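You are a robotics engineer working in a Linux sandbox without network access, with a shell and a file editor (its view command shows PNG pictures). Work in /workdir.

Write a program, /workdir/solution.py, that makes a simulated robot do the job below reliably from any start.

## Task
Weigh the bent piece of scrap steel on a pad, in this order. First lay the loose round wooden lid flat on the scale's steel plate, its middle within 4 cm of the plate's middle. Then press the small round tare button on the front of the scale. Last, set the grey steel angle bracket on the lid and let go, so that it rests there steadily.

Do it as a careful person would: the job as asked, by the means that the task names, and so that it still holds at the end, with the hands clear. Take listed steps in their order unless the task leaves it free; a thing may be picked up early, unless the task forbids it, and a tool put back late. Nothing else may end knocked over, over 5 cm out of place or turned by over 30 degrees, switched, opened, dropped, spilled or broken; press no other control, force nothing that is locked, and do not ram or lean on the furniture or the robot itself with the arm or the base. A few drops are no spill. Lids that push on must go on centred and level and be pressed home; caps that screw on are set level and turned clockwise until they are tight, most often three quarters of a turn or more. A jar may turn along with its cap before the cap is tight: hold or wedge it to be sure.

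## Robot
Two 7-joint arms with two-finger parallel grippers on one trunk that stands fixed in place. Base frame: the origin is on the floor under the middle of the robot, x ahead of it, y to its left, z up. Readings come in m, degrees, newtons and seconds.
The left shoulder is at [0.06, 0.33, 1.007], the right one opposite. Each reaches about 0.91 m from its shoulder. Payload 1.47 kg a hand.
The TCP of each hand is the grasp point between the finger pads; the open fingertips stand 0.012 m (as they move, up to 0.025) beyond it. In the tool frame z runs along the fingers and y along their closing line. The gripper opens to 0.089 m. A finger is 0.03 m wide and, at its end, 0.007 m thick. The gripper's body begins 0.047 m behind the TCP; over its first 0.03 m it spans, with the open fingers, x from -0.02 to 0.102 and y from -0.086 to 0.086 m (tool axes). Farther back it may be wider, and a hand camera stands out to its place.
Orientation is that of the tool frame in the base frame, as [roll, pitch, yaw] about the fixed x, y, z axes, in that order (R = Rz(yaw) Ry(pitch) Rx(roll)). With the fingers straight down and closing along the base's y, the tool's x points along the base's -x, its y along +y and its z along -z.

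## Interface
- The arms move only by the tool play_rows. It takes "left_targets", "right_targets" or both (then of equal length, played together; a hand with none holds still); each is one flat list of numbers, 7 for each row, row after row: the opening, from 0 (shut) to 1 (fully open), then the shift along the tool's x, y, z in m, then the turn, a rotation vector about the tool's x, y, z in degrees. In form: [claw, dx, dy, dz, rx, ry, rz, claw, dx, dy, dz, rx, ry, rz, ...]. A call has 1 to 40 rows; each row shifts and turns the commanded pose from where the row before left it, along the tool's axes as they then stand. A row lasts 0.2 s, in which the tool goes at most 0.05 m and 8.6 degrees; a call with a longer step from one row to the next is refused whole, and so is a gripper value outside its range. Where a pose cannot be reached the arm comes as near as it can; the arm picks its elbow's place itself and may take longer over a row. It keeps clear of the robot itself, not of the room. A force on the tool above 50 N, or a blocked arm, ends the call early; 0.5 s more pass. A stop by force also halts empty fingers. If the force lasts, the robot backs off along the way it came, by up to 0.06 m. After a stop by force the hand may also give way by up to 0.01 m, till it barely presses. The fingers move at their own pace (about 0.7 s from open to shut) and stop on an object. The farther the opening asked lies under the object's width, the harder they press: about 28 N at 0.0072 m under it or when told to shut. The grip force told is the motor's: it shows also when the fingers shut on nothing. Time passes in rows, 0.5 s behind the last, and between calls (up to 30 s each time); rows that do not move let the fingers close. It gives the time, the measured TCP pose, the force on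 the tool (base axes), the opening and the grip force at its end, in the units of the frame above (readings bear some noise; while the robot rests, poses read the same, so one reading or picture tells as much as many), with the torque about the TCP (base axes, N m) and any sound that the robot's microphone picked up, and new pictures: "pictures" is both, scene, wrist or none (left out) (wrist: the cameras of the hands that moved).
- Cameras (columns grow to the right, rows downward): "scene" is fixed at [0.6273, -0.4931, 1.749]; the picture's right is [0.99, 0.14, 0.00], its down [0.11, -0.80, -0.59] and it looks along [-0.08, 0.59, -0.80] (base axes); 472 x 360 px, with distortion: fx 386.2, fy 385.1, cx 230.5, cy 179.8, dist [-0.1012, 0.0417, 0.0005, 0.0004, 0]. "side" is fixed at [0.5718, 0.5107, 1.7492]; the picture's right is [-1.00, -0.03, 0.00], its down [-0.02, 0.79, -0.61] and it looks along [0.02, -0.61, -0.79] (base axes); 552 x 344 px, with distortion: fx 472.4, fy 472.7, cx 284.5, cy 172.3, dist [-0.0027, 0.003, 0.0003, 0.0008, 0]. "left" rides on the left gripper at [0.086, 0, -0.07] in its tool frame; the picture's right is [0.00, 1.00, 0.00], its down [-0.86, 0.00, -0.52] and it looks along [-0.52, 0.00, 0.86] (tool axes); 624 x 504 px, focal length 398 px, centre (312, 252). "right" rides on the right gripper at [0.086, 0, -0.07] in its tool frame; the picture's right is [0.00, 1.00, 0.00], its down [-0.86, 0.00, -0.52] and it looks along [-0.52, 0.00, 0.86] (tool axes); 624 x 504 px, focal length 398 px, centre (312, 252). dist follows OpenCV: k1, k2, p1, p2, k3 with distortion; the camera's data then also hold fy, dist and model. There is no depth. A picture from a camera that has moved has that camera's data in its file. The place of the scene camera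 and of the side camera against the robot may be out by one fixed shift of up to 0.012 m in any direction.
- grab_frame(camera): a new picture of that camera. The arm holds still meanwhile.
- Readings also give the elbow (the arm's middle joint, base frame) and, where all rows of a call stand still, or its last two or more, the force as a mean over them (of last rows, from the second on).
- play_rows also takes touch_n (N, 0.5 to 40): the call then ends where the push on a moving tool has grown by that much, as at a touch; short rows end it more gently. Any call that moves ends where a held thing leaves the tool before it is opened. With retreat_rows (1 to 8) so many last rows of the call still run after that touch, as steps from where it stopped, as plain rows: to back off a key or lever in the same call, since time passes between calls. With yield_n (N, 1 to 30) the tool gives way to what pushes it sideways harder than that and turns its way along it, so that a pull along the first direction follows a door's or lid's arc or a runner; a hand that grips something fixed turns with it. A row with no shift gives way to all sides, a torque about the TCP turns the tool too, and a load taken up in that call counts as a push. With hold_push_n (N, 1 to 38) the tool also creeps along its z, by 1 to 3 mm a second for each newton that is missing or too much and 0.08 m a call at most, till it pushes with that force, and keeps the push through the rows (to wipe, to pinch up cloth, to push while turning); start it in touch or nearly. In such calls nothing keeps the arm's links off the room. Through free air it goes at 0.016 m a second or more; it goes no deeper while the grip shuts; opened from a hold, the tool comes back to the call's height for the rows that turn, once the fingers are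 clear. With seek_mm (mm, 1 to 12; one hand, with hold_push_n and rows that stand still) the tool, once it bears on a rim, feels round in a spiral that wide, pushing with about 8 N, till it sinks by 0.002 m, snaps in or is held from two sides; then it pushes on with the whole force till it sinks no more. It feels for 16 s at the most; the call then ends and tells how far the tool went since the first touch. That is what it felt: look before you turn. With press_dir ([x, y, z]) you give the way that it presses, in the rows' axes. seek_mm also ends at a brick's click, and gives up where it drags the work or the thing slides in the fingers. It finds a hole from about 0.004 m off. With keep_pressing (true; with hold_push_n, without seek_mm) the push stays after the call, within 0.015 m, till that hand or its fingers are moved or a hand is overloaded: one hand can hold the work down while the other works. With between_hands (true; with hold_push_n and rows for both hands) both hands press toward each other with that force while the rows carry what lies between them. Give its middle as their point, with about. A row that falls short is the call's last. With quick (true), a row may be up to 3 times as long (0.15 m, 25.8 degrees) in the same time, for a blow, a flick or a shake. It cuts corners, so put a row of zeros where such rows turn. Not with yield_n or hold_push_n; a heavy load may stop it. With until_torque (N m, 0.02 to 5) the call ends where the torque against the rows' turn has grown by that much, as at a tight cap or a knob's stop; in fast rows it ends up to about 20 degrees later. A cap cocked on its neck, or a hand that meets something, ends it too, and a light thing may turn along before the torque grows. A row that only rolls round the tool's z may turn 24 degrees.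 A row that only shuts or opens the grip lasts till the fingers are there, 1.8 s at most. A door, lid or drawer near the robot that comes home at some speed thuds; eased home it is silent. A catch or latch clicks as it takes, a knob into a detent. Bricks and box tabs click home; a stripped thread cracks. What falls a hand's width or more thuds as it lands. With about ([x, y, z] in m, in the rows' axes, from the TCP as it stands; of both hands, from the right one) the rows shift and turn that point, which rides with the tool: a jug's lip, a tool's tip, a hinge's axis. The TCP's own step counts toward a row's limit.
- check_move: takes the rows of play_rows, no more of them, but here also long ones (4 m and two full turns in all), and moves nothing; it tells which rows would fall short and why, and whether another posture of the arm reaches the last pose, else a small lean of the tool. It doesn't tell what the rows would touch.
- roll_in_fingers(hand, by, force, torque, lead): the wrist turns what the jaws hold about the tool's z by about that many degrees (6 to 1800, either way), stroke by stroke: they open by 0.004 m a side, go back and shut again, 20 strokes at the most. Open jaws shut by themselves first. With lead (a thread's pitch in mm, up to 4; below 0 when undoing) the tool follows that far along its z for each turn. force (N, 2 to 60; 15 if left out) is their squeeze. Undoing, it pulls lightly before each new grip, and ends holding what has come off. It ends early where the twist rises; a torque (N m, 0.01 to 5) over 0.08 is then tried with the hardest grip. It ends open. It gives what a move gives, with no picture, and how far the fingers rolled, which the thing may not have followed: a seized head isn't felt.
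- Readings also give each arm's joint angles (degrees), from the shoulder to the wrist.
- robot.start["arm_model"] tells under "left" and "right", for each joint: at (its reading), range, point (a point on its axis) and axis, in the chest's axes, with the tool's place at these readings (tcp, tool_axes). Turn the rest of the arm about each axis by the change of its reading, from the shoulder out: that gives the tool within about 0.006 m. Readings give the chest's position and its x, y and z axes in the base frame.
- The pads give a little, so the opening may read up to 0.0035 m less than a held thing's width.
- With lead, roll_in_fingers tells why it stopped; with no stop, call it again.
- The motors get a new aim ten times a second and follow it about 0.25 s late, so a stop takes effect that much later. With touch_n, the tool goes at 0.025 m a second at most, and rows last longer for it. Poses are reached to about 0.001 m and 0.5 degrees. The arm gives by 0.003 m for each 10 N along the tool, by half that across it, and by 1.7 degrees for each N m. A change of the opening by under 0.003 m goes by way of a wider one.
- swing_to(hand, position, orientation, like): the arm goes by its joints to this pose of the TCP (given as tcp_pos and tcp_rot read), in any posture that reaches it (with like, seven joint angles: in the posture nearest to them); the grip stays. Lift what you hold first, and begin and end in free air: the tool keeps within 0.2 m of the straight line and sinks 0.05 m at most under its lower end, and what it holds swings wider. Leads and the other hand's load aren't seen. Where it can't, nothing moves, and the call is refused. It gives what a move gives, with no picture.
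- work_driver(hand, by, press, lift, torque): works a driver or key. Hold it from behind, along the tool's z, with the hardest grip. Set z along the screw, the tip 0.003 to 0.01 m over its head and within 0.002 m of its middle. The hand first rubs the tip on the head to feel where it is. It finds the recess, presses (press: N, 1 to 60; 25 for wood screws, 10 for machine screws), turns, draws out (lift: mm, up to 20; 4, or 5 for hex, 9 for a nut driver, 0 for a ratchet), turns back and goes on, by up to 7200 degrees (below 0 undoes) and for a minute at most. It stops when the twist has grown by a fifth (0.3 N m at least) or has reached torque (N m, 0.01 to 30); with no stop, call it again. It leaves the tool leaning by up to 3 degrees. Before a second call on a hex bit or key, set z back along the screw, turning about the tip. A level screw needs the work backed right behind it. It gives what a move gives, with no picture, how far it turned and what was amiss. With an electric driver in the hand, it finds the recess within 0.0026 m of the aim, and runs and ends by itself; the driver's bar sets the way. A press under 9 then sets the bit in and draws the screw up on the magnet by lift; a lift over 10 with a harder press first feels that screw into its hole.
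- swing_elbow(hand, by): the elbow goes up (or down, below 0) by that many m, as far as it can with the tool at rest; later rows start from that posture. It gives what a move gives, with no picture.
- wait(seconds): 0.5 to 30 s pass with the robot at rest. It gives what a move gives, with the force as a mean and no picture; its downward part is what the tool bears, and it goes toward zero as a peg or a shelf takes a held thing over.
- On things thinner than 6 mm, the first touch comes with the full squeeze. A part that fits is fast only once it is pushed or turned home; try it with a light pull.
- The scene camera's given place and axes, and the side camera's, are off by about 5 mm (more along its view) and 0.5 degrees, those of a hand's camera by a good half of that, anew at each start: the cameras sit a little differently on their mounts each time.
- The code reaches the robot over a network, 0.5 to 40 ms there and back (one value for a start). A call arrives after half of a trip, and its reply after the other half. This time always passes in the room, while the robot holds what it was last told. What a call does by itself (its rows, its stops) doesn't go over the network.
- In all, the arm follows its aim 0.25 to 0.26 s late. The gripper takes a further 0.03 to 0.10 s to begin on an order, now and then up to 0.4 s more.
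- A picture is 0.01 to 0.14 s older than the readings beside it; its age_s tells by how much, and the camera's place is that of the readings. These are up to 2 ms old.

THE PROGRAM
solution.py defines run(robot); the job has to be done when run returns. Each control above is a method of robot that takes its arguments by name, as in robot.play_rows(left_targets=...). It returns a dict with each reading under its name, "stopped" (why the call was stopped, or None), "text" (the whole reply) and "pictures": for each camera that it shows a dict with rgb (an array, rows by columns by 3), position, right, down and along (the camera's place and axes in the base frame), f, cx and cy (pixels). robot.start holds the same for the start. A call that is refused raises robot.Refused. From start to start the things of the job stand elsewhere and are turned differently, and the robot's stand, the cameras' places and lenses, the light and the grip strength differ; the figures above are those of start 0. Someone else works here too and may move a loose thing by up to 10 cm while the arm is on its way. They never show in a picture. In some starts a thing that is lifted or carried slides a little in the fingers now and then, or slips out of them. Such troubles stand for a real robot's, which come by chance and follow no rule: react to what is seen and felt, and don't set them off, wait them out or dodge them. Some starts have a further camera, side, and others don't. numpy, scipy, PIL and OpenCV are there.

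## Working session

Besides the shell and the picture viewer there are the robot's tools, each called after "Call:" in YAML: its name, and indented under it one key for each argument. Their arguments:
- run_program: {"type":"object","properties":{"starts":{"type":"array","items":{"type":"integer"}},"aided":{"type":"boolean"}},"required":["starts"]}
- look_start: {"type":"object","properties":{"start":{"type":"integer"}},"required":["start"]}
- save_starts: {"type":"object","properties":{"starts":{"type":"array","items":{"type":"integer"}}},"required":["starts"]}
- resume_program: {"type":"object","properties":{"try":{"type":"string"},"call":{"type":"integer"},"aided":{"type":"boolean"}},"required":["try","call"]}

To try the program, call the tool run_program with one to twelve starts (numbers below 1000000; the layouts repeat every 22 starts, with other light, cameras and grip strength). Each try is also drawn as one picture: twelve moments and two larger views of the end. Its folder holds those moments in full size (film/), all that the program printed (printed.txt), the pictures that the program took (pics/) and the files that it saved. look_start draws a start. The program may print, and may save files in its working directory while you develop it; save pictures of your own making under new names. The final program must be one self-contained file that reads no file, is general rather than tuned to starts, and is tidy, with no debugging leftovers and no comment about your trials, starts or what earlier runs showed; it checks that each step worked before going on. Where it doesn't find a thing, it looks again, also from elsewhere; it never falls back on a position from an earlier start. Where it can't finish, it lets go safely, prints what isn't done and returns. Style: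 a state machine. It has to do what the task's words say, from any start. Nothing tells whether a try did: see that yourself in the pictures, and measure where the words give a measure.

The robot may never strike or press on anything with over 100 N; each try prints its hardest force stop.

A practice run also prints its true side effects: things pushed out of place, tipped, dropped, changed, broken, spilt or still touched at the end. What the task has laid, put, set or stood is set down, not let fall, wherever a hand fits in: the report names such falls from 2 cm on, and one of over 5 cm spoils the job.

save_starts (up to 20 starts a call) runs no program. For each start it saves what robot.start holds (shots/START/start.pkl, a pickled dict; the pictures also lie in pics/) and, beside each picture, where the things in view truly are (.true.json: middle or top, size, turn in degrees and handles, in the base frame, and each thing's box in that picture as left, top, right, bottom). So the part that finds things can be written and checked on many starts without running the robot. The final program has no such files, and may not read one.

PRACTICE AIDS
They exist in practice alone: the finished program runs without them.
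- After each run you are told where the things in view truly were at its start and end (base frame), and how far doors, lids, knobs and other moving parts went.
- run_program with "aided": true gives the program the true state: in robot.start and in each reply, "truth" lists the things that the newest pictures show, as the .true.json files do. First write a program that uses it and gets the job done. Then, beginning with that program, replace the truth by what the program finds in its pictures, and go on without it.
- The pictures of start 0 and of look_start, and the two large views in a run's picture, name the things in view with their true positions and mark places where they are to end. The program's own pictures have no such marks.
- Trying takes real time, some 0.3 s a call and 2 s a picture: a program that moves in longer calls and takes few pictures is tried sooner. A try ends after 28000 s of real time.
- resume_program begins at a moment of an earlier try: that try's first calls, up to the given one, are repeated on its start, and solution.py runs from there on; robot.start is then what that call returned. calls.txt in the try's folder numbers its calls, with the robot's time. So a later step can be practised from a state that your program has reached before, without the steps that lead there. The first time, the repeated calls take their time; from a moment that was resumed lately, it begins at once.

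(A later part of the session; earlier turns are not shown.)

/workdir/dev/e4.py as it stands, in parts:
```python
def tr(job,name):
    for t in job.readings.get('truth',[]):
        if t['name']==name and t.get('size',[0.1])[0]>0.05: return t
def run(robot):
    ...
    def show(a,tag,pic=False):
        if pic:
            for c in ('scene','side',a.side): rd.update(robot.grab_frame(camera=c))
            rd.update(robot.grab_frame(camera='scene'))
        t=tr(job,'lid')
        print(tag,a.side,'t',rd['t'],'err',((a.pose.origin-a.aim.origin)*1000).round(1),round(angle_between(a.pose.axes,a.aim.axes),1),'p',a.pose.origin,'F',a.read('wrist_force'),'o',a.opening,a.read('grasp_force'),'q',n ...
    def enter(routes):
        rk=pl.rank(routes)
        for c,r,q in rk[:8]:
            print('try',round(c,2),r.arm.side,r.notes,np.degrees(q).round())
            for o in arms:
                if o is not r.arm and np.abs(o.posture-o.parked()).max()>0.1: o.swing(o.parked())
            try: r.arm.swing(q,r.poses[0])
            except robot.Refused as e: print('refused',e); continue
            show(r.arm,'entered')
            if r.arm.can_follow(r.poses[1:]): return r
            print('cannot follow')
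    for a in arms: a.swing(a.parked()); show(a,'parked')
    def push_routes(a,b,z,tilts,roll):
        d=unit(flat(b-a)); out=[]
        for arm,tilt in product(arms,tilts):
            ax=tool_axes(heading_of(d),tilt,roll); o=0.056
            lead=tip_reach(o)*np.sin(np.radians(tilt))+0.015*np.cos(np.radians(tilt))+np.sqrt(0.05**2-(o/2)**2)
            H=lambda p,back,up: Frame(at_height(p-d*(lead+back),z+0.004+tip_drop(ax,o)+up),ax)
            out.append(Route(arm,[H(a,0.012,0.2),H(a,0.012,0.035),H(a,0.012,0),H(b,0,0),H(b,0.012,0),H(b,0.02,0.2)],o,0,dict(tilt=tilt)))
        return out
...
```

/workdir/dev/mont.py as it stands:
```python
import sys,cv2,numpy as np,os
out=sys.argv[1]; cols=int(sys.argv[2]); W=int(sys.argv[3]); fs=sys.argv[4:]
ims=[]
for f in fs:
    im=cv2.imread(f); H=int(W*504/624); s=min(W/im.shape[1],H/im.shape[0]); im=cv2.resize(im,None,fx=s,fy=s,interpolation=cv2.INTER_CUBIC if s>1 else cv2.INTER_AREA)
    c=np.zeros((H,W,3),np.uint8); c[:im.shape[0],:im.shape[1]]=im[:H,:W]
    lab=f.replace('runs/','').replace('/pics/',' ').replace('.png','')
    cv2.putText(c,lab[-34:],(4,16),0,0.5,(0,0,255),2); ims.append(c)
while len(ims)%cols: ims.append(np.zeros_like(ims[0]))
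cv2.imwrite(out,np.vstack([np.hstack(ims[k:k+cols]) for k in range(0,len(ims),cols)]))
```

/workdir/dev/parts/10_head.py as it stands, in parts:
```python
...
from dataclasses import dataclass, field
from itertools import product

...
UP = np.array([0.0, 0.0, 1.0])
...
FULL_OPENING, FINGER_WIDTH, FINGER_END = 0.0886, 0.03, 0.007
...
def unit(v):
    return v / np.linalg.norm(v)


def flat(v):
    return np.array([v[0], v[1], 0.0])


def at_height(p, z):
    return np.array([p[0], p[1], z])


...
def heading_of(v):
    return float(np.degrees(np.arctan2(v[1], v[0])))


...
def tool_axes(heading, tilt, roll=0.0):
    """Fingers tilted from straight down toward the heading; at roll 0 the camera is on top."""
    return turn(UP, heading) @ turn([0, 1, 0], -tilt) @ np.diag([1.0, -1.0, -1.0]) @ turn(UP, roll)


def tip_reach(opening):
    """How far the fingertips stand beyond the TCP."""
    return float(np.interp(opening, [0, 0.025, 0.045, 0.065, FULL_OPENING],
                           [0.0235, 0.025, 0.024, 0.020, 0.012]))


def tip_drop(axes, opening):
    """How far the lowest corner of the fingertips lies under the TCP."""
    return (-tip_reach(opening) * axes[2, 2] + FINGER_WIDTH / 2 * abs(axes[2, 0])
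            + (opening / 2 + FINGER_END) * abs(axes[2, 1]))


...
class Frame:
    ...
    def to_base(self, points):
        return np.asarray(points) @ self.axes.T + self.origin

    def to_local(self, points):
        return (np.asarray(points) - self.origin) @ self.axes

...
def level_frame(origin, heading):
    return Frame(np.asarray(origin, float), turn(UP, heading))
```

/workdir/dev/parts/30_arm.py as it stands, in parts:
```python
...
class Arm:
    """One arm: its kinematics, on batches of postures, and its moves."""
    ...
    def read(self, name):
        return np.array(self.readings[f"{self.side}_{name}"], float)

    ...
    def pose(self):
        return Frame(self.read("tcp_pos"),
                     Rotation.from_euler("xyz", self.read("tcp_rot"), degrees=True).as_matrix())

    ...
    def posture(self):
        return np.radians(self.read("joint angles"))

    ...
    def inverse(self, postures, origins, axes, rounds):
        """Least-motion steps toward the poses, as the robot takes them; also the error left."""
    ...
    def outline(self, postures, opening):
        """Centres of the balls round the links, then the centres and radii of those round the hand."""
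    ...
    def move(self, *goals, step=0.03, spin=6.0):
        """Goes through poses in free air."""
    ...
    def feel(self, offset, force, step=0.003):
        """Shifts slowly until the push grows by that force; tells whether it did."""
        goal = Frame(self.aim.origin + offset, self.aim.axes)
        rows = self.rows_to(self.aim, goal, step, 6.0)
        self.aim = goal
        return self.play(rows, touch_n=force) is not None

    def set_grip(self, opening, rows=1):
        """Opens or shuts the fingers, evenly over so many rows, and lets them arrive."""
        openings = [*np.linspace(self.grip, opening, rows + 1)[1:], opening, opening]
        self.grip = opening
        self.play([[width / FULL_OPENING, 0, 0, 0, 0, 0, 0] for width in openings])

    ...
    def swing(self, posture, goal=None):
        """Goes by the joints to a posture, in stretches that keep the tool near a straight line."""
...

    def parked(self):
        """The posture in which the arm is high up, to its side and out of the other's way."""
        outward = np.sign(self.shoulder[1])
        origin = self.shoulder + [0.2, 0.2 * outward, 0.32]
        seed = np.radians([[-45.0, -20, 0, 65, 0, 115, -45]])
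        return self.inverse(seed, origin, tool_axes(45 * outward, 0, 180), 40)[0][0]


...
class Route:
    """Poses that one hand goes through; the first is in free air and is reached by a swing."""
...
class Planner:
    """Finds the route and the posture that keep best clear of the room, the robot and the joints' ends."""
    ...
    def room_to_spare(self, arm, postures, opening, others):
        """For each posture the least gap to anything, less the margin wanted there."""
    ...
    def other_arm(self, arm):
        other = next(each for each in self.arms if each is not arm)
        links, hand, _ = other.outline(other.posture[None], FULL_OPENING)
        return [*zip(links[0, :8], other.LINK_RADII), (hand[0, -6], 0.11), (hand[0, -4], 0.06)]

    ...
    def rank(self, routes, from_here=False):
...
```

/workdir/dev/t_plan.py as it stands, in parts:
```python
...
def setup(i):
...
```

View /workdir/dev/m.png

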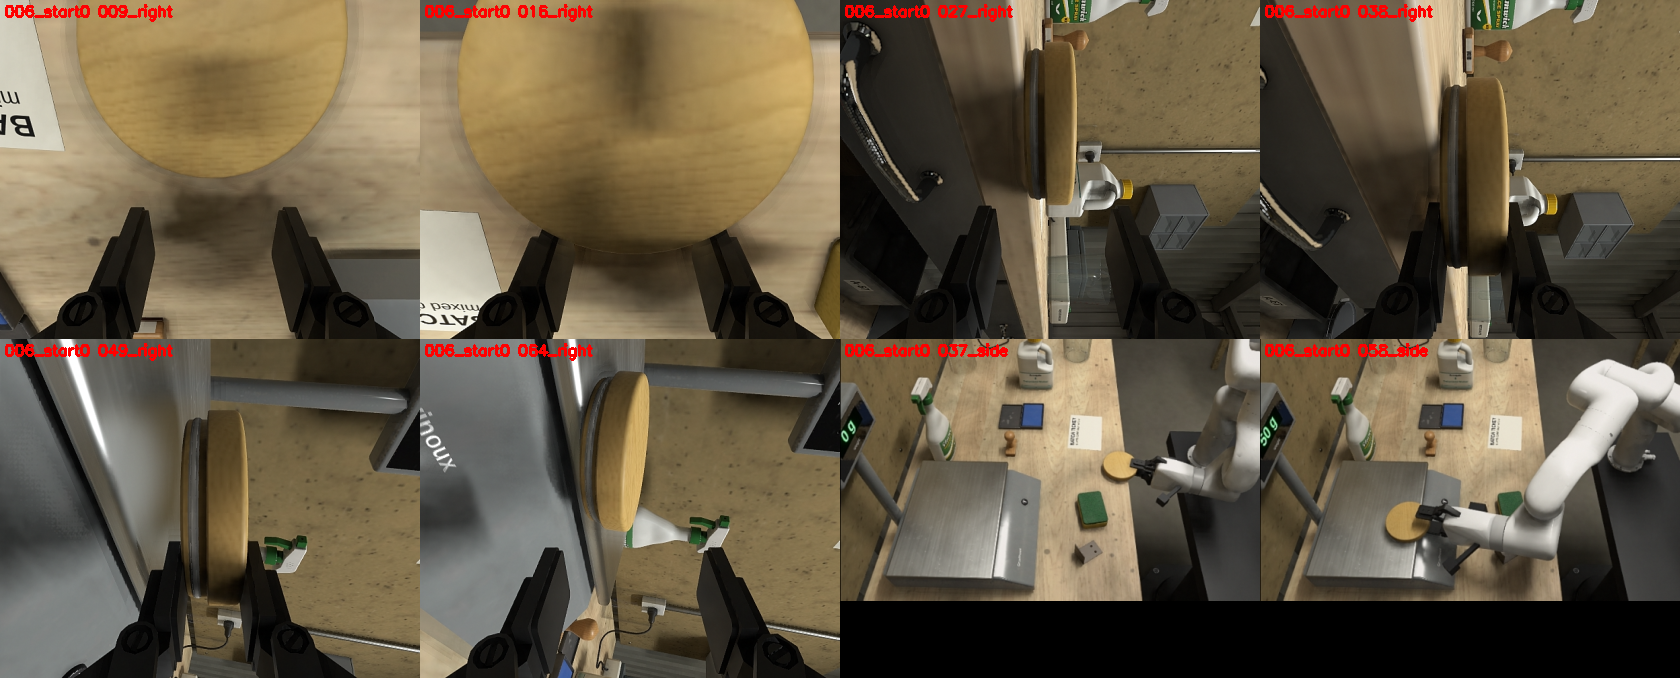

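```bash
cd /workdir/dev; tail -22 ../runs/006_start0/printed.txt | grep -n "try\|refus\|cannot" | cut -c1-200; cat > t2.py <<'E'
from t_plan import *
arms,room,th=setup(0); pl=Planner(arms,room)
def push_routes(a,b,z,tilts,roll):
        d=unit(flat(b-a)); out=[]
        for arm,tilt in product(arms,tilts):
            ax=tool_axes(heading_of(d),tilt,roll); o=0.056
            lead=tip_reach(o)*np.sin(np.radians(tilt))+0.015*np.cos(np.radians(tilt))+np.sqrt(0.05**2-(o/2)**2)
            H=lambda p,back,up: Frame(at_height(p-d*(lead+back),z+0.004+tip_drop(ax,o)+up),ax)
            out.append(Route(arm,[H(a,0.012,0.2),H(a,0.012,0.035),H(a,0.012,0),H(b,0,0),H(b,0.012,0),H(b,0.02,0.2)],o,0,dict(tilt=tilt)))
        return out
R=push_routes(np.array([0.739,0.102,1.018]),room.scale.origin,1.005,[35,45,55],0)
for c,r,q in pl.rank(R)[:5]: print(c,r.arm.side,r.notes,np.degrees(q).round())
for r in R[:3]:
    for p in r.poses:
        q,e=r.arm.inverse(pl.SEEDS,p.origin,p.axes,30); k=e<1e-3
        print(r.notes,p.origin,k.sum(), pl.room_to_spare(r.arm,q[k],0.056,pl.other_arm(r.arm)).max() if k.any() else None)
E
python3 t2.py
```

```text
0.4825117974250201 left {'tilt': 45} [-12.   2.  31.  91.  -1.  42.  -0.]
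0.5014635778158871 left {'tilt': 45} [25.  2. -7. 91.  2. 42. -2.]
0.5095395572079635 left {'tilt': 45} [-23.   3.  42.  91.  -2.  42.   0.]
0.5178659192907745 left {'tilt': 45} [ 38.   2. -21.  91.   2.  42.  -2.]
0.5217573047395305 left {'tilt': 55} [ -3.  -3.  21. 103.   4.  24.  -4.]
{'tilt': 35} [0.6652 0.1279 1.2355] 69 0.28031544465712416
{'tilt': 35} [0.6652 0.1279 1.0705] 70 0.23173000649912384
{'tilt': 35} [0.6652 0.1279 1.0355] 70 0.15013282635772696
{'tilt': 35} [0.7675 0.092  1.0355] 66 0.09439646561481312
{'tilt': 35} [0.7562 0.0959 1.0355] 66 0.09439646561481378
{'tilt': 35} [0.7487 0.0986 1.2355] 0 None
{'tilt': 45} [0.6641 0.1284 1.235 ] 70 0.2642752918899304
{'tilt': 45} [0.6641 0.1284 1.07  ] 67 0.226693639174668
{'tilt': 45} [0.6641 0.1284 1.035 ] 66 0.15247397308212554
{'tilt': 45} [0.7664 0.0924 1.035 ] 61 0.08527949297807075
{'tilt': 45} [0.7551 0.0964 1.035 ] 62 0.08527942002812333
{'tilt': 45} [0.7475 0.099  1.235 ] 67 0.2785074277050429
{'tilt': 55} [0.6636 0.1285 1.2338] 69 0.24773305191271167
{'tilt': 55} [0.6636 0.1285 1.0688] 63 0.22592159461682954
{'tilt': 55} [0.6636 0.1285 1.0338] 65 0.1506438062275587
{'tilt': 55} [0.766  0.0925 1.0338] 60 0.07229466090039766
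{'tilt': 55} [0.7546 0.0965 1.0338] 60 0.07229466090039766
{'tilt': 55} [0.7471 0.0992 1.2338] 66 0.2720198275277096
```

```bash
cd /workdir/dev; python3 - <<'E'
import re
s=open('parts/30_arm.py').read()
s=s.replace("other.outline(other.posture[None], FULL_OPENING)","other.outline(other.parked[None], FULL_OPENING)")
s=s.replace('''    def parked(self):
        """The posture in which the arm is high up, to its side and out of the other's way."""
''','''    @cached_property
    def parked(self):
        """The posture in which the arm is high up, to its side and out of the other's way."""
''')
s=s.replace("seed = np.radians([[-45.0, -20, 0, 65, 0, 115, -45]])","seed = np.radians([[-45.0, -20, 0, 65, 0, 115, 0]])")
s=s.replace("tool_axes(45 * outward, 0, 180), 40)","tool_axes(45 * outward, 0), 40)")
open('parts/30_arm.py','w').write(s)
s=open('parts/10_head.py').read()
s=s.replace("from itertools","from functools import cached_property\nfrom itertools")
open('parts/10_head.py','w').write(s)
s=open('t_plan.py').read().replace('a.parked()','a.parked'); open('t_plan.py','w').write(s)
s=open('e4.py').read().replace('parked()','parked')
s=s.replace("""            for c in ('scene','side',a.side): rd.update(robot.grab_frame(camera=c))
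""","""            rd.update(robot.grab_frame(camera=a.side))
""")
s=s.replace("t=tr(job,'lid')\n        print","t=tr(job,'lid'); b=tr(job,'steel angle bracket')\n        print").replace("t and (t['centre'],t['tilt'],t['yaw']),","t and (t['centre'],t['tilt'],t['yaw'],(a.pose.to_local(t['centre'])*1000).round()),'BR',b and (b['centre'],b['tilt'],b['yaw'],(a.pose.to_local(b['centre'])*1000).round()),")
s=s.replace("[k for k in rd['text'].split('\\n') if 'sound' in k or 'heard' in k]","[k for k in rd['text'].split('\\n') if not k.startswith(('left','right','chest','t:','taken'))]")
s=s.replace("'q',np.degrees(a.posture).round(),","")
s=s.replace("t.get('size',[0.1])[0]>0.05","t.get('size',[0.1])[0]>0.055")
s+='''
    a.move(r.poses[3]); show(a,'up',True)
    b=tr(job,'steel angle bracket'); lid=np.array(tr(job,'lid')['centre'])
    B=level_frame(at_height(b['centre'],0.9),b['yaw']); routes=[]
    for arm,s,tilt,dh in product(arms,(-90,90),(30,40,50),(-20,0,20)):
        ax=tool_axes(s,tilt,0); g=np.array([0.029,0,0.008+tip_drop(ax,0)])-flat(ax[:,2])*0.012
        H=lambda F,up,back=0: Frame(F.to_base(g-ax[:,2]*back)+UP*up,F.axes@ax)
        L=level_frame(at_height(lid,1.03),heading_of(lid-arm.shoulder)+dh-s); L.origin=L.to_base([-0.005,0,0])
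        routes.append(Route(arm,[H(B,0.2),H(B,0.06),H(B,0),H(B,0.18),H(L,0.05),H(L,0.012),H(L,0),H(L,0.06),H(L,0.16,0.04)],0.04,0,dict(s=s,tilt=tilt,dh=dh)))
    r=enter(routes); a=r.arm; P=r.poses; a.grip=0.04; show(a,'entry',True); a.move(P[1]); show(a,'above',True)
    print(a.feel(P[2].origin-a.aim.origin,3)); show(a,'down',True); a.set_grip(0,4); show(a,'shut',True)
    a.move(P[3],step=0.02); show(a,'lifted',True); a.move(*P[4:6]); show(a,'over',True)
    print(a.feel(-UP*0.02,2.5)); show(a,'touch',True); a.set_grip(0.03,3); show(a,'open',True); a.move(*P[7:]); show(a,'end',True)
'''
open('e4.py','w').write(s)
E
cat parts/10_head.py parts/20_room.py parts/30_arm.py e4.py > ../solution.py; python3 t_plan.py | head -3
```

```text
[(array([-45., -14.,   0.,  66.,   0., 127.,   0.]), array([[0.26  , 0.53  , 1.3271]])), (array([-45., -14.,  -0.,  66.,   0., 127.,  -0.]), array([[ 0.26  , -0.53  ,  1.3271]]))]
0 104 2.6s
   0.69 left {'spot': 0, 'slant': 0, 'roll': 90, 'side': -0.04} [ 36.  11.  57. 116. -96.  98.  32.]
```

Call:
run_program:
  starts: [0,1,3,7]
  aided: true

```text
start 0: the program ran to its end; ended at 118 s after 102 calls; force stops 0; side effects: none; picture: runs/007_start0/film.png
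truly, at the start (base frame, m): lid middle [0.51, -0.15, 0.913], turned 90.0 degrees; sample scale pan top [0.83, 0.07, 1.005], turned -90.0 degrees; sample scale tare button middle [0.666, 0.01, 0.964], slid to -0.0 (shut 0.0, open 0.002); steel angle bracket middle [0.502, 0.115, 0.922], turned 34.0 degrees; sponge middle [0.49, 0.0, 0.916]
truly, at the end (base frame, m): lid middle [0.826, 0.072, 1.018], turned 91.0 degrees; sample scale pan top [0.83, 0.07, 1.005], turned -90.0 degrees; sample scale tare button middle [0.666, 0.01, 0.964], slid to -0.0 (shut 0.0, open 0.002); steel angle bracket middle [0.824, 0.068, 1.053], turned 71.0 degrees; sample scale middle [0.81, 0.07, 1.11], turned -90.0 degrees; spray bottle trigger middle [0.93, -0.163, 1.125], turned to -0.0 degrees (shut 0.0, open 20.0); spray bottle middle [0.93, -0.2, 1.035], turned -90.0 degrees
truly, parts that move: sample scale tare button slides from 0 (shut) to 2 (open) mm: -0 at the start, -0 to 2 on the way, -0 at the end; left sample bench drawer slides from 0 (shut) to 415 (open) mm: 0 at the start, 0 to 0 on the way, 0 at the end; spray bottle trigger turns from 0 (shut) to 20 (open) degrees: -0 at the start, -0 to -0 on the way, -0 at the end
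 0.115, 0.922], 0, 34.0, array([-162., -105.,  178.])) []
try 0.41 left {'s': -90, 'tilt': 50, 'dh': 0} [ 29. -22. -14. 129.  42.  40. -67.]
entered left t 94.5 err [ 0.5 -0.1  0. ] 0.1 p [0.5214 0.1387 1.1346] F [-0.9  0.2 -0.3] o 0.0 22.9 None LID ([0.826, 0.072, 1.018], 0, 91.0, array([  55., -215.,  248.])) BR ([0.502, 0.115, 0.922], 0, 34.0, array([-157.,   30.,  143.])) []
entry left t 94.5 err [ 0.5 -0.1  0. ] 0.1 p [0.5214 0.1387 1.1346] F [-0.9  0.2 -0.3] o 0.0 22.9 None LID ([0.826, 0.072, 1.018], 0, 91.0, array([  55., -215.,  248.])) BR ([0.502, 0.115, 0.922], 0, 34.0, array([-157.,   30.,  143.])) []
above left t 96.5 err [ 0.4  0.7 -2.4] 0.1 p [0.5213 0.1395 0.9922] F [0.5 0.3 0.2] o 0.0398 0.1 None LID ([0.826, 0.072, 1.018], 0, 91.0, array([ 165., -215.,  157.])) BR ([0.502, 0.115, 0.922], 0, 34.0, array([-48.,  30.,  52.])) []
False
down left t 101.6 err [-0.  -0.1  0.5] 0.1 p [0.5209 0.1387 0.9351] F [ 0.4  0.9 -0.5] o 0.0398 0.0 None LID ([0.826, 0.072, 1.018], 0, 91.0, array([ 209., -216.,  120.])) BR ([0.502, 0.115, 0.922], 0, 34.0, array([-4., 29., 15.])) []
shut left t 104.2 err [1.  0.3 0.8] 0.1 p [0.5219 0.1391 0.9354] F [0.2 0.5 0.3] o 0.0024 24.7 None LID ([0.826, 0.072, 1.018], 0, 91.0, array([ 208., -215.,  120.])) BR ([0.503, 0.116, 0.922], 0, 34.0, array([-5., 29., 15.])) []
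lifted left t 106.9 err [-0.6  1.7  0. ] 0.1 p [0.5203 0.1405 1.1146] F [ 0.2 -0.3 -0.9] o 0.0024 24.5 None LID ([0.826, 0.072, 1.018], 0, 91.0, array([  72., -215.,  237.])) BR ([0.501, 0.117, 1.102], 0, 34.0, array([-4., 29., 15.])) []
over left t 110.9 err [-0.   0.7  1. ] 0.3 p [0.8249 0.0984 1.0776] F [-0.2  0.1 -1.6] o 0.0024 24.4 None LID ([0.826, 0.072, 1.018], 0, 91.0, array([-40.,  25.,  46.])) BR ([0.824, 0.068, 1.065], 0, 71.0, array([-4., 29., 15.])) []
True
touch left t 113.0 err [0. 0. 0.] 0.0 p [0.8248 0.0983 1.0657] F [-0.4  0.1  0.1] o 0.0024 24.6 None LID ([0.826, 0.072, 1.018], 0, 91.0, array([-30.,  24.,  38.])) BR ([0.824, 0.068, 1.053], 0, 71.0, array([-4., 29., 15.])) []
open left t 115.2 err [ 0.   0.  -0.4] 0.0 p [0.8248 0.0983 1.0653] F [0.1 0.4 0. ] o 0.0299 0.2 None LID ([0.826, 0.072, 1.018], 0, 91.0, array([-30.,  24.,  38.])) BR ([0.824, 0.068, 1.053], 0, 71.0, array([-4., 29., 15.])) []
end left t 117.9 err [-0.2 -0.7 -0.3] 0.5 p [0.7957 0.1068 1.25  ] F [ 0.4  0.  -0.1] o 0.0299 0.1 None LID ([0.826, 0.072, 1.018], 0, 91.0, array([-151.,   24.,  181.])) BR ([0.824, 0.068, 1.053], 0, 71.0, array([-125.,   28.,  157.])) []

start 1: the program ran to its end; ended at 131 s after 118 calls; force stops 0; side effects: none; picture: runs/007_start1/film.png
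truly, at the start (base frame, m): lid middle [0.46, -0.25, 0.913], turned 90.0 degrees; sample scale pan top [0.78, -0.03, 1.005], turned -90.0 degrees; sample scale tare button middle [0.616, -0.09, 0.964], slid to -0.0 (shut 0.0, open 0.002); steel angle bracket middle [0.486, 0.056, 0.922], turned -126.0 degrees; sponge middle [0.44, -0.1, 0.916]; batch ticket middle [0.45, -0.4, 0.9], turned -94.0 degrees
truly, at the end (base frame, m): lid middle [0.776, -0.029, 1.018], turned 90.0 degrees; sample scale pan top [0.78, -0.03, 1.005], turned -90.0 degrees; sample scale tare button middle [0.616, -0.09, 0.964], slid to -0.0 (shut 0.0, open 0.002); steel angle bracket middle [0.777, -0.024, 1.053], turned -87.0 degrees; sample scale middle [0.76, -0.03, 1.11], turned -90.0 degrees; spray bottle trigger middle [0.88, -0.263, 1.125], turned to -0.0 degrees (shut 0.0, open 20.0); spray bottle middle [0.88, -0.3, 1.035], turned -90.0 degrees; rubber stamp middle [0.68, -0.32, 0.939], turned -90.0 degrees; sponge middle [0.44, -0.1, 0.916]
truly, parts that move: sample scale tare button slides from 0 (shut) to 2 (open) mm: -0 at the start, -0 to 2 on the way, -0 at the end; left sample bench drawer slides from 0 (shut) to 415 (open) mm: 0 at the start, 0 to 0 on the way, 0 at the end; spray bottle trigger turns from 0 (shut) to 20 (open) degrees: -0 at the start, -0 to -0 on the way, -0 at the end; top tool cabinet drawer slides from 0 (shut) to 375 (open) mm: 0 at the start, 0 to 0 on the way, 0 at the end
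t': 50, 'dh': -20} [ 44.  13.  22.  86. -54.  94. 104.]
entered right t 106.7 err [-0.2  0.4 -0.4] 0.1 p [0.4613 0.0383 1.1342] F [ 1.2 -0.8  0.1] o 0.0002 20.1 None LID ([0.776, -0.029, 1.018], 0, 90.0, array([ 100., -131.,  300.])) BR ([0.486, 0.056, 0.922], 0, -126.0, array([-157.,  -29.,  143.])) []
entry right t 106.7 err [-0.2  0.4 -0.4] 0.1 p [0.4613 0.0383 1.1342] F [ 1.2 -0.8  0.1] o 0.0002 20.1 None LID ([0.776, -0.029, 1.018], 0, 90.0, array([ 100., -131.,  300.])) BR ([0.486, 0.056, 0.922], 0, -126.0, array([-157.,  -29.,  143.])) []
above right t 108.7 err [ 0.6 -1.5 -0.5] 0.1 p [0.4621 0.0364 0.9941] F [-0.4  0.8  0.4] o 0.0402 0.0 None LID ([0.776, -0.029, 1.018], 0, 90.0, array([ 206., -132.,  209.])) BR ([0.486, 0.056, 0.922], 0, -126.0, array([-50., -30.,  52.])) []
False
down right t 113.9 err [-1.1  0.6  0.2] 0.1 p [0.4604 0.0385 0.9348] F [-1.  -0.5  0.2] o 0.0402 0.0 None LID ([0.776, -0.029, 1.018], 0, 90.0, array([ 253., -131.,  173.])) BR ([0.486, 0.056, 0.922], 0, -126.0, array([ -3., -29.,  16.])) []
shut right t 116.5 err [-1.1  0.6  0.1] 0.1 p [0.4604 0.0385 0.9347] F [ 0.3 -0.1  0.2] o 0.0022 24.7 None LID ([0.776, -0.029, 1.018], 0, 90.0, array([ 253., -131.,  173.])) BR ([0.486, 0.056, 0.922], 0, -126.0, array([ -3., -29.,  16.])) []
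lifted right t 119.3 err [-1.3  1.1  0.9] 0.1 p [0.4602 0.039  1.1155] F [-0.6 -0.9 -0.3] o 0.0022 25.0 None LID ([0.776, -0.029, 1.018], 0, 90.0, array([ 115., -131.,  289.])) BR ([0.485, 0.056, 1.103], 0, -126.0, array([ -3., -28.,  16.])) []
over right t 123.3 err [-1.4  1.7  0.4] 0.2 p [ 0.7666 -0.0517  1.077 ] F [-0.2  0.4 -1. ] o 0.0022 24.4 None LID ([0.776, -0.029, 1.018], 0, 90.0, array([-38., -22.,  46.])) BR ([0.776, -0.022, 1.065], 0, -87.0, array([ -2., -29.,  16.])) []
True
touch right t 125.5 err [0. 0. 0.] 0.0 p [ 0.7679 -0.0532  1.0651] F [0.7 0.4 0.3] o 0.0022 25.2 None LID ([0.776, -0.029, 1.018], 0, 90.0, array([-30., -24.,  37.])) BR ([0.777, -0.024, 1.053], 0, -87.0, array([ -3., -29.,  16.])) []
open right t 127.7 err [-0.1  0.  -0.4] 0.1 p [ 0.7678 -0.0532  1.0647] F [0.1 0.5 0.3] o 0.0299 0.1 None LID ([0.776, -0.029, 1.018], 0, 90.0, array([-30., -24.,  37.])) BR ([0.777, -0.024, 1.053], 0, -87.0, array([ -2., -29.,  16.])) []
end right t 130.5 err [-0.7  0.9  0.4] 0.1 p [ 0.7367 -0.054   1.2507] F [ 0.6 -0.9 -0.1] o 0.0299 0.0 None LID ([0.776, -0.029, 1.018], 0, 90.0, array([-152.,  -23.,  181.])) BR ([0.777, -0.024, 1.053], 0, -87.0, array([-125.,  -28.,  159.])) []

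start 3: the program ran to its end; ended at 114 s after 99 calls; force stops 0; side effects: none; picture: runs/007_start3/film.png
truly, at the start (base frame, m): lid middle [0.537, 0.255, 0.913], turned 135.0 degrees; sample scale pan top [0.608, 0.636, 1.005], turned -45.0 degrees; sample scale tare button middle [0.535, 0.478, 0.964], slid to -0.0 (shut 0.0, open 0.002); steel angle bracket middle [0.265, 0.392, 0.922], turned 164.0 degrees; sponge middle [0.417, 0.346, 0.916]; sample scale middle [0.594, 0.622, 1.11], turned -45.0 degrees; batch ticket middle [0.636, 0.141, 0.9], turned -49.0 degrees
truly, at the end (base frame, m): lid middle [0.604, 0.633, 1.018], turned 135.0 degrees; sample scale pan top [0.608, 0.636, 1.005], turned -45.0 degrees; sample scale tare button middle [0.535, 0.478, 0.964], slid to -0.0 (shut 0.0, open 0.002); steel angle bracket middle [0.603, 0.637, 1.053], turned -81.0 degrees; sample scale middle [0.594, 0.622, 1.11], turned -45.0 degrees; spray bottle trigger middle [0.844, 0.542, 1.125], turned to -0.0 degrees (shut 0.0, open 20.0); spray bottle middle [0.87, 0.516, 1.035], turned -45.0 degrees; rubber stamp middle [0.742, 0.361, 0.939], turned -45.0 degrees
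truly, parts that move: sample scale tare button slides from 0 (shut) to 2 (open) mm: -0 at the start, -0 to 2 on the way, -0 at the end; left sample bench drawer slides from 0 (shut) to 415 (open) mm: 0 at the start, 0 to 0 on the way, 0 at the end; spray bottle trigger turns from 0 (shut) to 20 (open) degrees: -0 at the start, -0 to -0 on the way, -0 at the end
[-238., -130.,  134.])) []
try 0.36 left {'s': 90, 'tilt': 30, 'dh': -20} [ -22.  -35.  -15.  120.   12.  116. -135.]
entered left t 88.9 err [-0.1 -0.1 -0.6] 0.3 p [0.2387 0.4057 1.1353] F [0.8 0.1 0.2] o 0.0 21.4 None LID ([0.604, 0.633, 1.018], 0, 135.0, array([-334., -290.,  -57.])) BR ([0.265, 0.392, 0.922], 0, 164.0, array([-101.,  -29.,  188.])) []
entry left t 88.9 err [-0.1 -0.1 -0.6] 0.3 p [0.2387 0.4057 1.1353] F [0.8 0.1 0.2] o 0.0 21.4 None LID ([0.604, 0.633, 1.018], 0, 135.0, array([-334., -290.,  -57.])) BR ([0.265, 0.392, 0.922], 0, 164.0, array([-101.,  -29.,  188.])) []
above left t 90.9 err [-0.1 -0.2 -1.3] 0.2 p [0.2387 0.4056 0.9946] F [-0.3 -0.5  0.4] o 0.04 0.0 None LID ([0.604, 0.633, 1.018], 0, 135.0, array([-266., -287., -180.])) BR ([0.265, 0.392, 0.922], 0, 164.0, array([-31., -29.,  66.])) []
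False
down left t 95.9 err [ 0.2 -0.1  0. ] 0.2 p [0.239  0.4057 0.9359] F [-0.7  0.4  1.1] o 0.04 0.1 None LID ([0.604, 0.633, 1.018], 0, 135.0, array([-236., -287., -231.])) BR ([0.265, 0.392, 0.922], 0, 164.0, array([ -2., -29.,  15.])) []
shut left t 98.5 err [ 0.2 -0.1  0. ] 0.2 p [0.239  0.4057 0.9359] F [0.  0.1 0.1] o 0.0022 24.8 None LID ([0.604, 0.633, 1.018], 0, 135.0, array([-237., -287., -231.])) BR ([0.265, 0.392, 0.922], 0, 164.0, array([ -2., -29.,  15.])) []
lifted left t 101.4 err [ 0.2 -1.7  0.3] 0.3 p [0.239  0.4041 1.1162] F [-0.6 -0.1 -0.9] o 0.0022 25.0 None LID ([0.604, 0.633, 1.018], 0, 135.0, array([-328., -287.,  -76.])) BR ([0.265, 0.391, 1.102], 0, 164.0, array([ -2., -29.,  15.])) []
over left t 107.2 err [-0.9 -0.3  0.3] 0.4 p [0.601  0.6081 1.0782] F [-0.4 -0.8 -1.5] o 0.0022 24.8 None LID ([0.604, 0.633, 1.018], 0, 135.0, array([-25., -24.,  55.])) BR ([0.602, 0.638, 1.065], 0, -81.0, array([ -2., -29.,  14.])) []
True
touch left t 109.2 err [0. 0. 0.] 0.0 p [0.6024 0.6075 1.0662] F [-0.2 -0.1 -0.4] o 0.0022 25.3 None LID ([0.604, 0.633, 1.018], 0, 135.0, array([-20., -25.,  44.])) BR ([0.603, 0.637, 1.053], 0, -81.0, array([ -2., -29.,  14.])) []
open left t 111.4 err [ 0.  -0.1 -0.2] 0.0 p [0.6024 0.6074 1.066 ] F [0.6 0.1 0.2] o 0.0301 0.1 None LID ([0.604, 0.633, 1.018], 0, 135.0, array([-19., -25.,  44.])) BR ([0.603, 0.637, 1.053], 0, -81.0, array([ -2., -29.,  14.])) []
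end left t 114.2 err [1.4 0.3 0.3] 0.3 p [0.5835 0.6055 1.2608] F [ 0.   0.1 -1.3] o 0.0301 0.0 None LID ([0.604, 0.633, 1.018], 0, 135.0, array([-99., -24., 223.])) BR ([0.603, 0.637, 1.053], 0, -81.0, array([-82., -28., 192.])) []

start 7: the program crashed; ended at 27 s after 15 calls; force stops 0; side effects: none; picture: runs/007_start7/film.png
truly, at the start (base frame, m): lid middle [0.31, -0.1, 0.913], turned 90.0 degrees; sample scale pan top [0.63, 0.12, 1.005], turned -90.0 degrees; sample scale tare button middle [0.466, 0.06, 0.964], slid to -0.0 (shut 0.0, open 0.002); steel angle bracket middle [0.255, 0.166, 0.922], turned -162.0 degrees; sponge middle [0.29, 0.05, 0.916]; batch ticket middle [0.3, -0.25, 0.9], turned -94.0 degrees; rubber stamp middle [0.53, -0.17, 0.939], turned -90.0 degrees; spray bottle trigger middle [0.73, -0.113, 1.125], turned to -0.0 degrees (shut 0.0, open 20.0)
truly, at the end (base frame, m): lid middle [0.203, -0.1, 0.913], turned 91.0 degrees; sample scale pan top [0.63, 0.12, 1.005], turned -90.0 degrees; sample scale tare button middle [0.466, 0.06, 0.964], slid to -0.0 (shut 0.0, open 0.002); steel angle bracket middle [0.255, 0.166, 0.922], turned -162.0 degrees; batch ticket middle [0.3, -0.25, 0.9], turned -94.0 degrees; sponge middle [0.29, 0.05, 0.916]; left sample bench drawer middle [0.378, -0.121, 0.778], slid to 0.0 (shut 0.0, open 0.415); rubber stamp middle [0.53, -0.17, 0.939], turned -90.0 degrees; ink pad middle [0.51, -0.31, 0.908], turned -90.0 degrees
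truly, parts that move: sample scale tare button slides from 0 (shut) to 2 (open) mm: -0 at the start, -0 to -0 on the way, -0 at the end; spray bottle trigger turns from 0 (shut) to 20 (open) degrees: -0 at the start, -0 to -0 on the way, -0 at the end; left sample bench drawer slides from 0 (shut) to 415 (open) mm: 0 at the start, 0 to 0 on the way, 0 at the end
2 -0.1  1.3] o 0.0889 0.0 None LID ([0.31, -0.1, 0.913], 0, 90.0, array([-410.,  478.,  417.])) BR ([0.255, 0.166, 0.922], 0, -162.0, array([-260.,  252.,  407.])) []
parked right t 7.3 err [-0.7 -0.1  0.2] 0.2 p [ 0.2592 -0.5301  1.3272] F [-0.6 -0.8 -0.2] o 0.089 0.1 None LID ([0.31, -0.1, 0.913], 0, 90.0, array([-270., -339.,  414.])) BR ([0.255, 0.166, 0.922], 0, -162.0, array([-497., -489.,  404.])) []
try 0.46 right {'tilt': 0} [  -3.  -19.   31.  107.   10.   90. -153.]
entered right t 11.9 err [-1.   0.6 -0.2] 0.3 p [ 0.3774 -0.0994  1.1256] F [ 1.1  0.  -0.9] o 0.089 0.0 None LID ([0.31, -0.1, 0.913], 0, 90.0, array([ 67.,   0., 213.])) BR ([0.255, 0.166, 0.922], 0, -162.0, array([121., 266., 203.])) []
above right t 14.0 err [ 0.8 -0.8 -0.4] 0.1 p [ 0.3792 -0.1008  0.9604] F [0.5 0.  1.4] o 0.0561 0.1 None LID ([0.31, -0.1, 0.913], 0, 90.0, array([69.,  1., 48.])) BR ([0.255, 0.166, 0.922], 0, -162.0, array([125., 267.,  39.])) []
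False
down right t 17.4 err [ 0.4 -0.4  0.3] 0.1 p [ 0.3788 -0.1004  0.9261] F [-0.6 -0.2 -0.2] o 0.0561 0.0 None LID ([0.31, -0.1, 0.913], 0, 90.0, array([69.,  0., 13.])) BR ([0.255, 0.166, 0.922], 0, -162.0, array([124., 266.,   4.])) []
pushed right t 21.5 err [0.2 0.  0.6] 0.1 p [ 0.2586 -0.1     0.9264] F [1.3 0.9 0. ] o 0.0561 0.1 None LID ([0.203, -0.1, 0.913], 0, 91.0, array([56., -0., 13.])) BR ([0.255, 0.166, 0.922], 0, -162.0, array([  4., 266.,   4.])) []
up right t 24.1 err [-0.5 -0.4  0.4] 0.1 p [ 0.2779 -0.1004  1.1262] F [ 0.6 -0.3  0.4] o 0.0561 0.1 None LID ([0.203, -0.1, 0.913], 0, 91.0, array([ 75.,   0., 213.])) BR ([0.255, 0.166, 0.922], 0, -162.0, array([ 23., 266., 204.])) []
try 2.98 right {'spot': 0, 'slant': 0, 'roll': 90, 'side': 0.03} [  69.  -51.   55.  150.  -46.   94. -161.]
Traceback (most recent call last):
  File "solution.py", line 487, in run
    r=enter(routes); a=r.arm; P=r.poses
  File "solution.py", line 457, in enter
    try: r.arm.swing(q,r.poses[0])
         ~~~~~~~~~~~^^^^^^^^^^^^^^
  File "solution.py", line 335, in swing
    raise Setback(f"the {self.side} arm was stopped: {self.readings['stopped']}")
<run_path>.Setback: the right arm was stopped: stopped (right hand): the arm was blocked (arm near the robot's body); the commanded pose is now the measured one
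```

```bash
cd /workdir; grep -A3 -B0 "^press" runs/007_start0/printed.txt | grep -v "^--" | sed 's/LID.*\[\]$//' | cut -c1-160 | grep -v "^left\|^right" | head -30; grep "^press" runs/007_start1/printed.txt | sed 's/LID.*)//' | cut -c1-260; tail -3 runs/007_start7/calls.txt;  python3 dev/mont.py dev/m.png 4 420 $(ls runs/007_start0/pics/*left.png | grep -v 000_ | sed -n '1p;3p;4p;6p;7p;10p;14p')  $(ls runs/007_start7/film/* | tail -1)
```

```text
press left t 80.5 err [-0.8  0.4 -0.9] 0.1 p [0.6491 0.0104 0.99  ] F [ 0.   0.1 -0.7] o 0.0 22.8 None 
0.005684013048917955 {'name': 'sample scale tare button', 'centre': [0.666, 0.01, 0.964], 'handles': [[0.666, 0.01, 0.966]], 'moves': 'slides', 'axis': [0.51, 0
False
press left t 81.2 err [-0.2  0.9 -0.5] 0.1 p [0.6508 0.0109 0.9886] F [-0.4  0.2  0. ] o 0.0 22.4 None 
0.003612296908232622 {'name': 'sample scale tare button', 'centre': [0.666, 0.01, 0.964], 'handles': [[0.666, 0.01, 0.966]], 'moves': 'slides', 'axis': [0.51, 0
False
press left t 81.9 err [-0.1  1.  -0.8] 0.1 p [0.6519 0.011  0.9866] F [-0.2 -0.3  0.3] o 0.0 23.2 None 
0.00133099515533611 {'name': 'sample scale tare button', 'centre': [0.666, 0.01, 0.964], 'handles': [[0.666, 0.01, 0.966]], 'moves': 'slides', 'axis': [0.51, 0.
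False
press left t 83.3 err [-0.1 -0.4 -0.7] 0.1 p [0.6529 0.0096 0.985 ] F [ 0.6 -0.3  2.1] o 0.0 21.9 None LID ([0.826, 0.072, 1.018], 0, 91.0, array([166., -63.,  
-0.0005553113971305326 {'name': 'sample scale tare button', 'centre': [0.667, 0.01, 0.963], 'handles': [[0.666, 0.01, 0.965]], 'moves': 'slides', 'axis': [0.51,
False
press left t 84.0 err [-0.7 -0.3 -0.1] 0.1 p [0.6533 0.0097 0.9839] F [-1.1 -0.3  3.4] o 0.0 21.9 None 
-0.001705366063051706 {'name': 'sample scale tare button', 'centre': [0.667, 0.01, 0.963], 'handles': [[0.667, 0.01, 0.964]], 'moves': 'slides', 'axis': [0.51, 
False
press left t 84.8 err [-1.6 -0.3  1.5] 0.1 p [0.6534 0.0097 0.9838] F [-4.3  1.2  5.4] o 0.0 21.7 None 
-0.0018424055820025383 {'name': 'sample scale tare button', 'centre': [0.667, 0.01, 0.963], 'handles': [[0.667, 0.01, 0.964]], 'moves': 'slides', 'axis': [0.51,
False
press left t 85.5 err [-2.6 -0.3  3.3] 0.1 p [0.6535 0.0097 0.9838] F [-8.8  2.8  7.5] o 0.0 22.6 None 
-0.0018934598737936903 {'name': 'sample scale tare button', 'centre': [0.667, 0.01, 0.963], 'handles': [[0.667, 0.01, 0.964]], 'moves': 'slides', 'axis': [0.51,
done left t 87.7 err [-0.1  1.1  0.2] 0.1 p [0.6223 0.0111 1.0375] F [-0.2  0.2 -0.4] o 0.0 22.7 None 
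up left t 89.7 err [ 0.2 -0.   0.1] 0.1 p [0.5511 0.01   1.1578] F [-0.2  0.1 -0.4] o 0.0 22.4 None 
press right t 94.5 err [1.2 0.5 0.1] 0.1 p [ 0.6011 -0.0895  0.991 ] F [ 0.4 -1.2  0.7] o 0.0002 20.2 None  []
press right t 95.3 err [1.3 0.9 0.5] 0.0 p [ 0.6023 -0.0891  0.9896] F [ 0.4 -0.5 -0.9] o 0.0002 20.9 None  []
press right t 96.0 err [ 1.3  0.1 -0.5] 0.0 p [ 0.6033 -0.0899  0.9869] F [ 0.3 -0.6  0. ] o 0.0002 20.2 None  []
press right t 96.8 err [0.4 0.3 0.8] 0.0 p [ 0.6034 -0.0897  0.9865] F [0.4 0.5 0.8] o 0.0002 21.9 None  []
press right t 97.5 err [0.3 0.5 1.4] 0.1 p [ 0.6043 -0.0895  0.9854] F [-0.3 -0.4  1.9] o 0.0002 22.4 None  ['heard: click']
press right t 98.2 err [-0.4  0.6  2.6] 0.1 p [ 0.6046 -0.0894  0.9849] F [-1.7 -1.1  2.2] o 0.0002 22.3 None  []
press right t 98.9 err [-1.6  0.7  4.2] 0.1 p [ 0.6045 -0.0893  0.9847] F [-4.  -2.1  5.2] o 0.0002 22.1 None  []
13 24.1 s play_rows
14 25.9 s swing_to
15 27.0 s swing_to
```

View /workdir/dev/m.png

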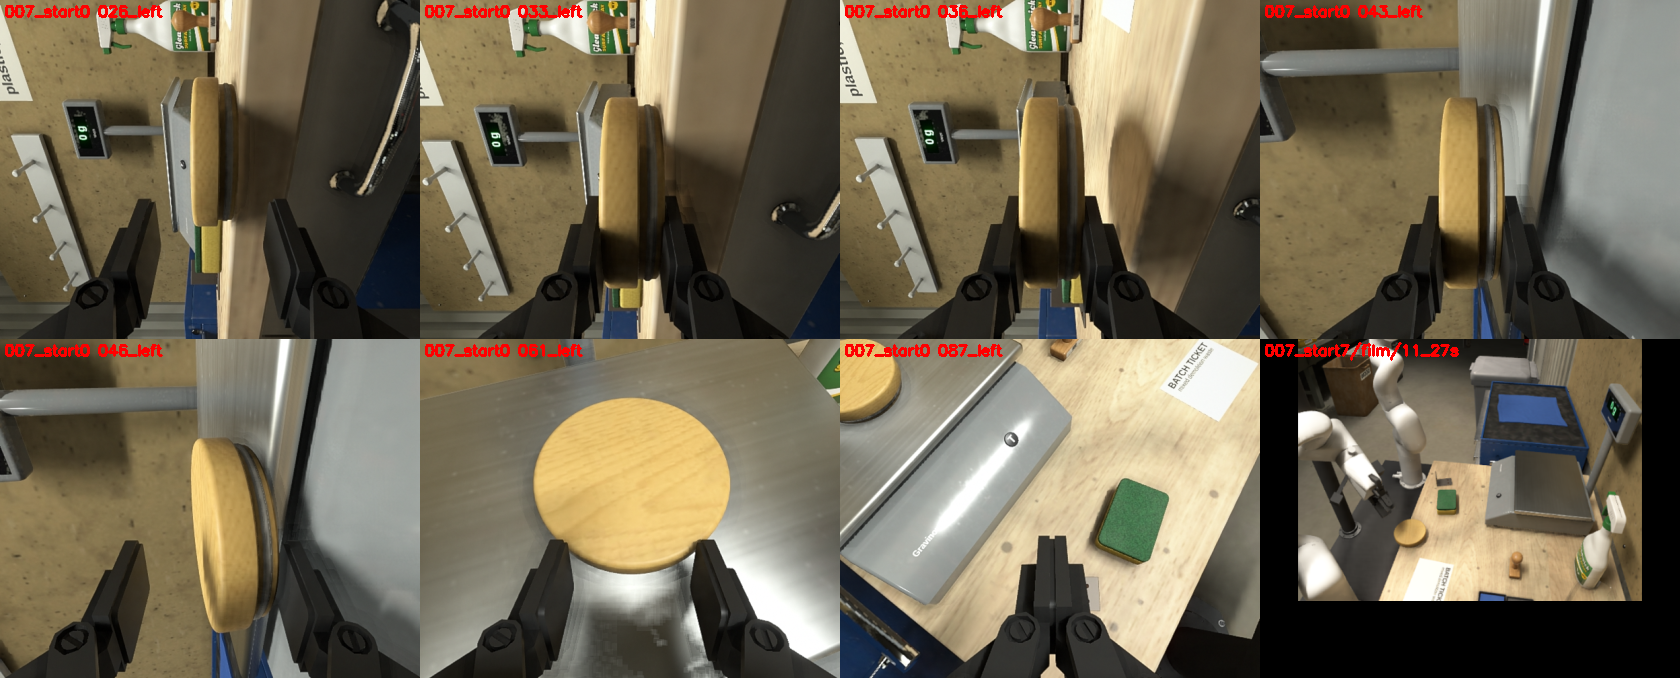

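View /workdir/runs/007_start7/film.png

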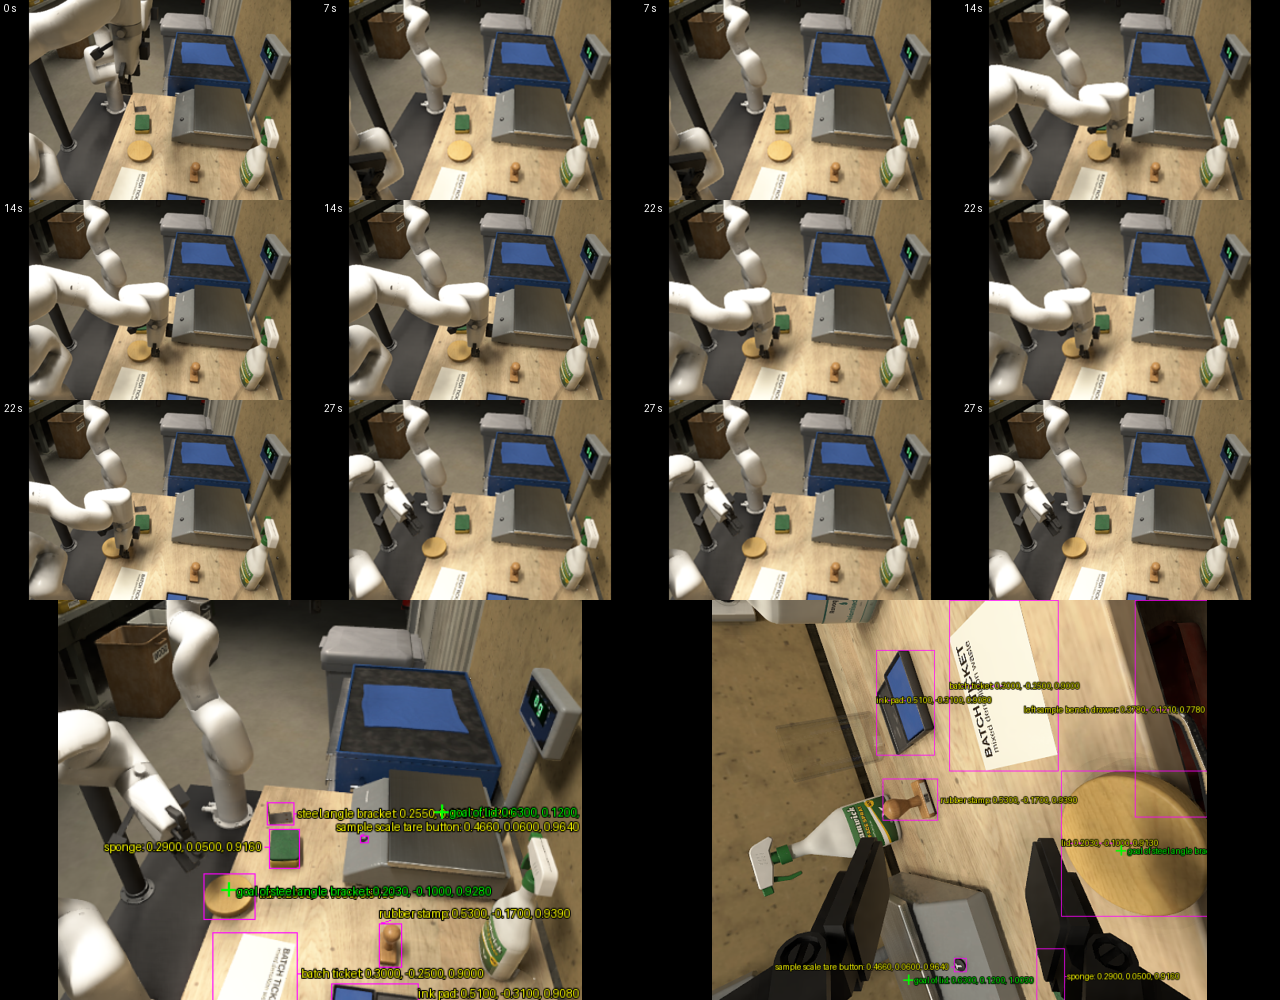

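```bash
cd /workdir/dev; cat > e5.py <<'E'
def run(robot):
    import pickle
    rd=dict(robot.start); print(rd['text'])
    L,R=[Arm(robot,h,rd) for h in('left','right')]
    out=[]
    def look(p,hd,tilt):
        g=Frame(np.array(p),tool_axes(hd,tilt,0))
        q,e=L.inverse(np.vstack([L.posture,Planner.SEEDS]),g.origin,g.axes,40); q=q[e<1e-3]
        q=q[np.argmin(np.abs(q-L.posture).sum(1)+3*np.abs(q[:,1]))]
        L.swing(q,g); r=robot.grab_frame(camera='left'); out.append((r['pictures']['left'],R.posture,L.posture))
    look([0.33,0.25,1.25],-130,75)
    look([0.33,0.0,1.25],-150,70)
    look([0.30,0.1,1.5],-140,100)
    look([0.1,0.1,1.5],-110,45)
    pickle.dump(out,open('self.pkl','wb'))
E
cat parts/10_head.py parts/20_room.py parts/30_arm.py e5.py > ../solution.py; ls ../runs
```

```text
003_start0
004_start0
005_start0
006_start0
007_start0
007_start1
007_start3
007_start7
```

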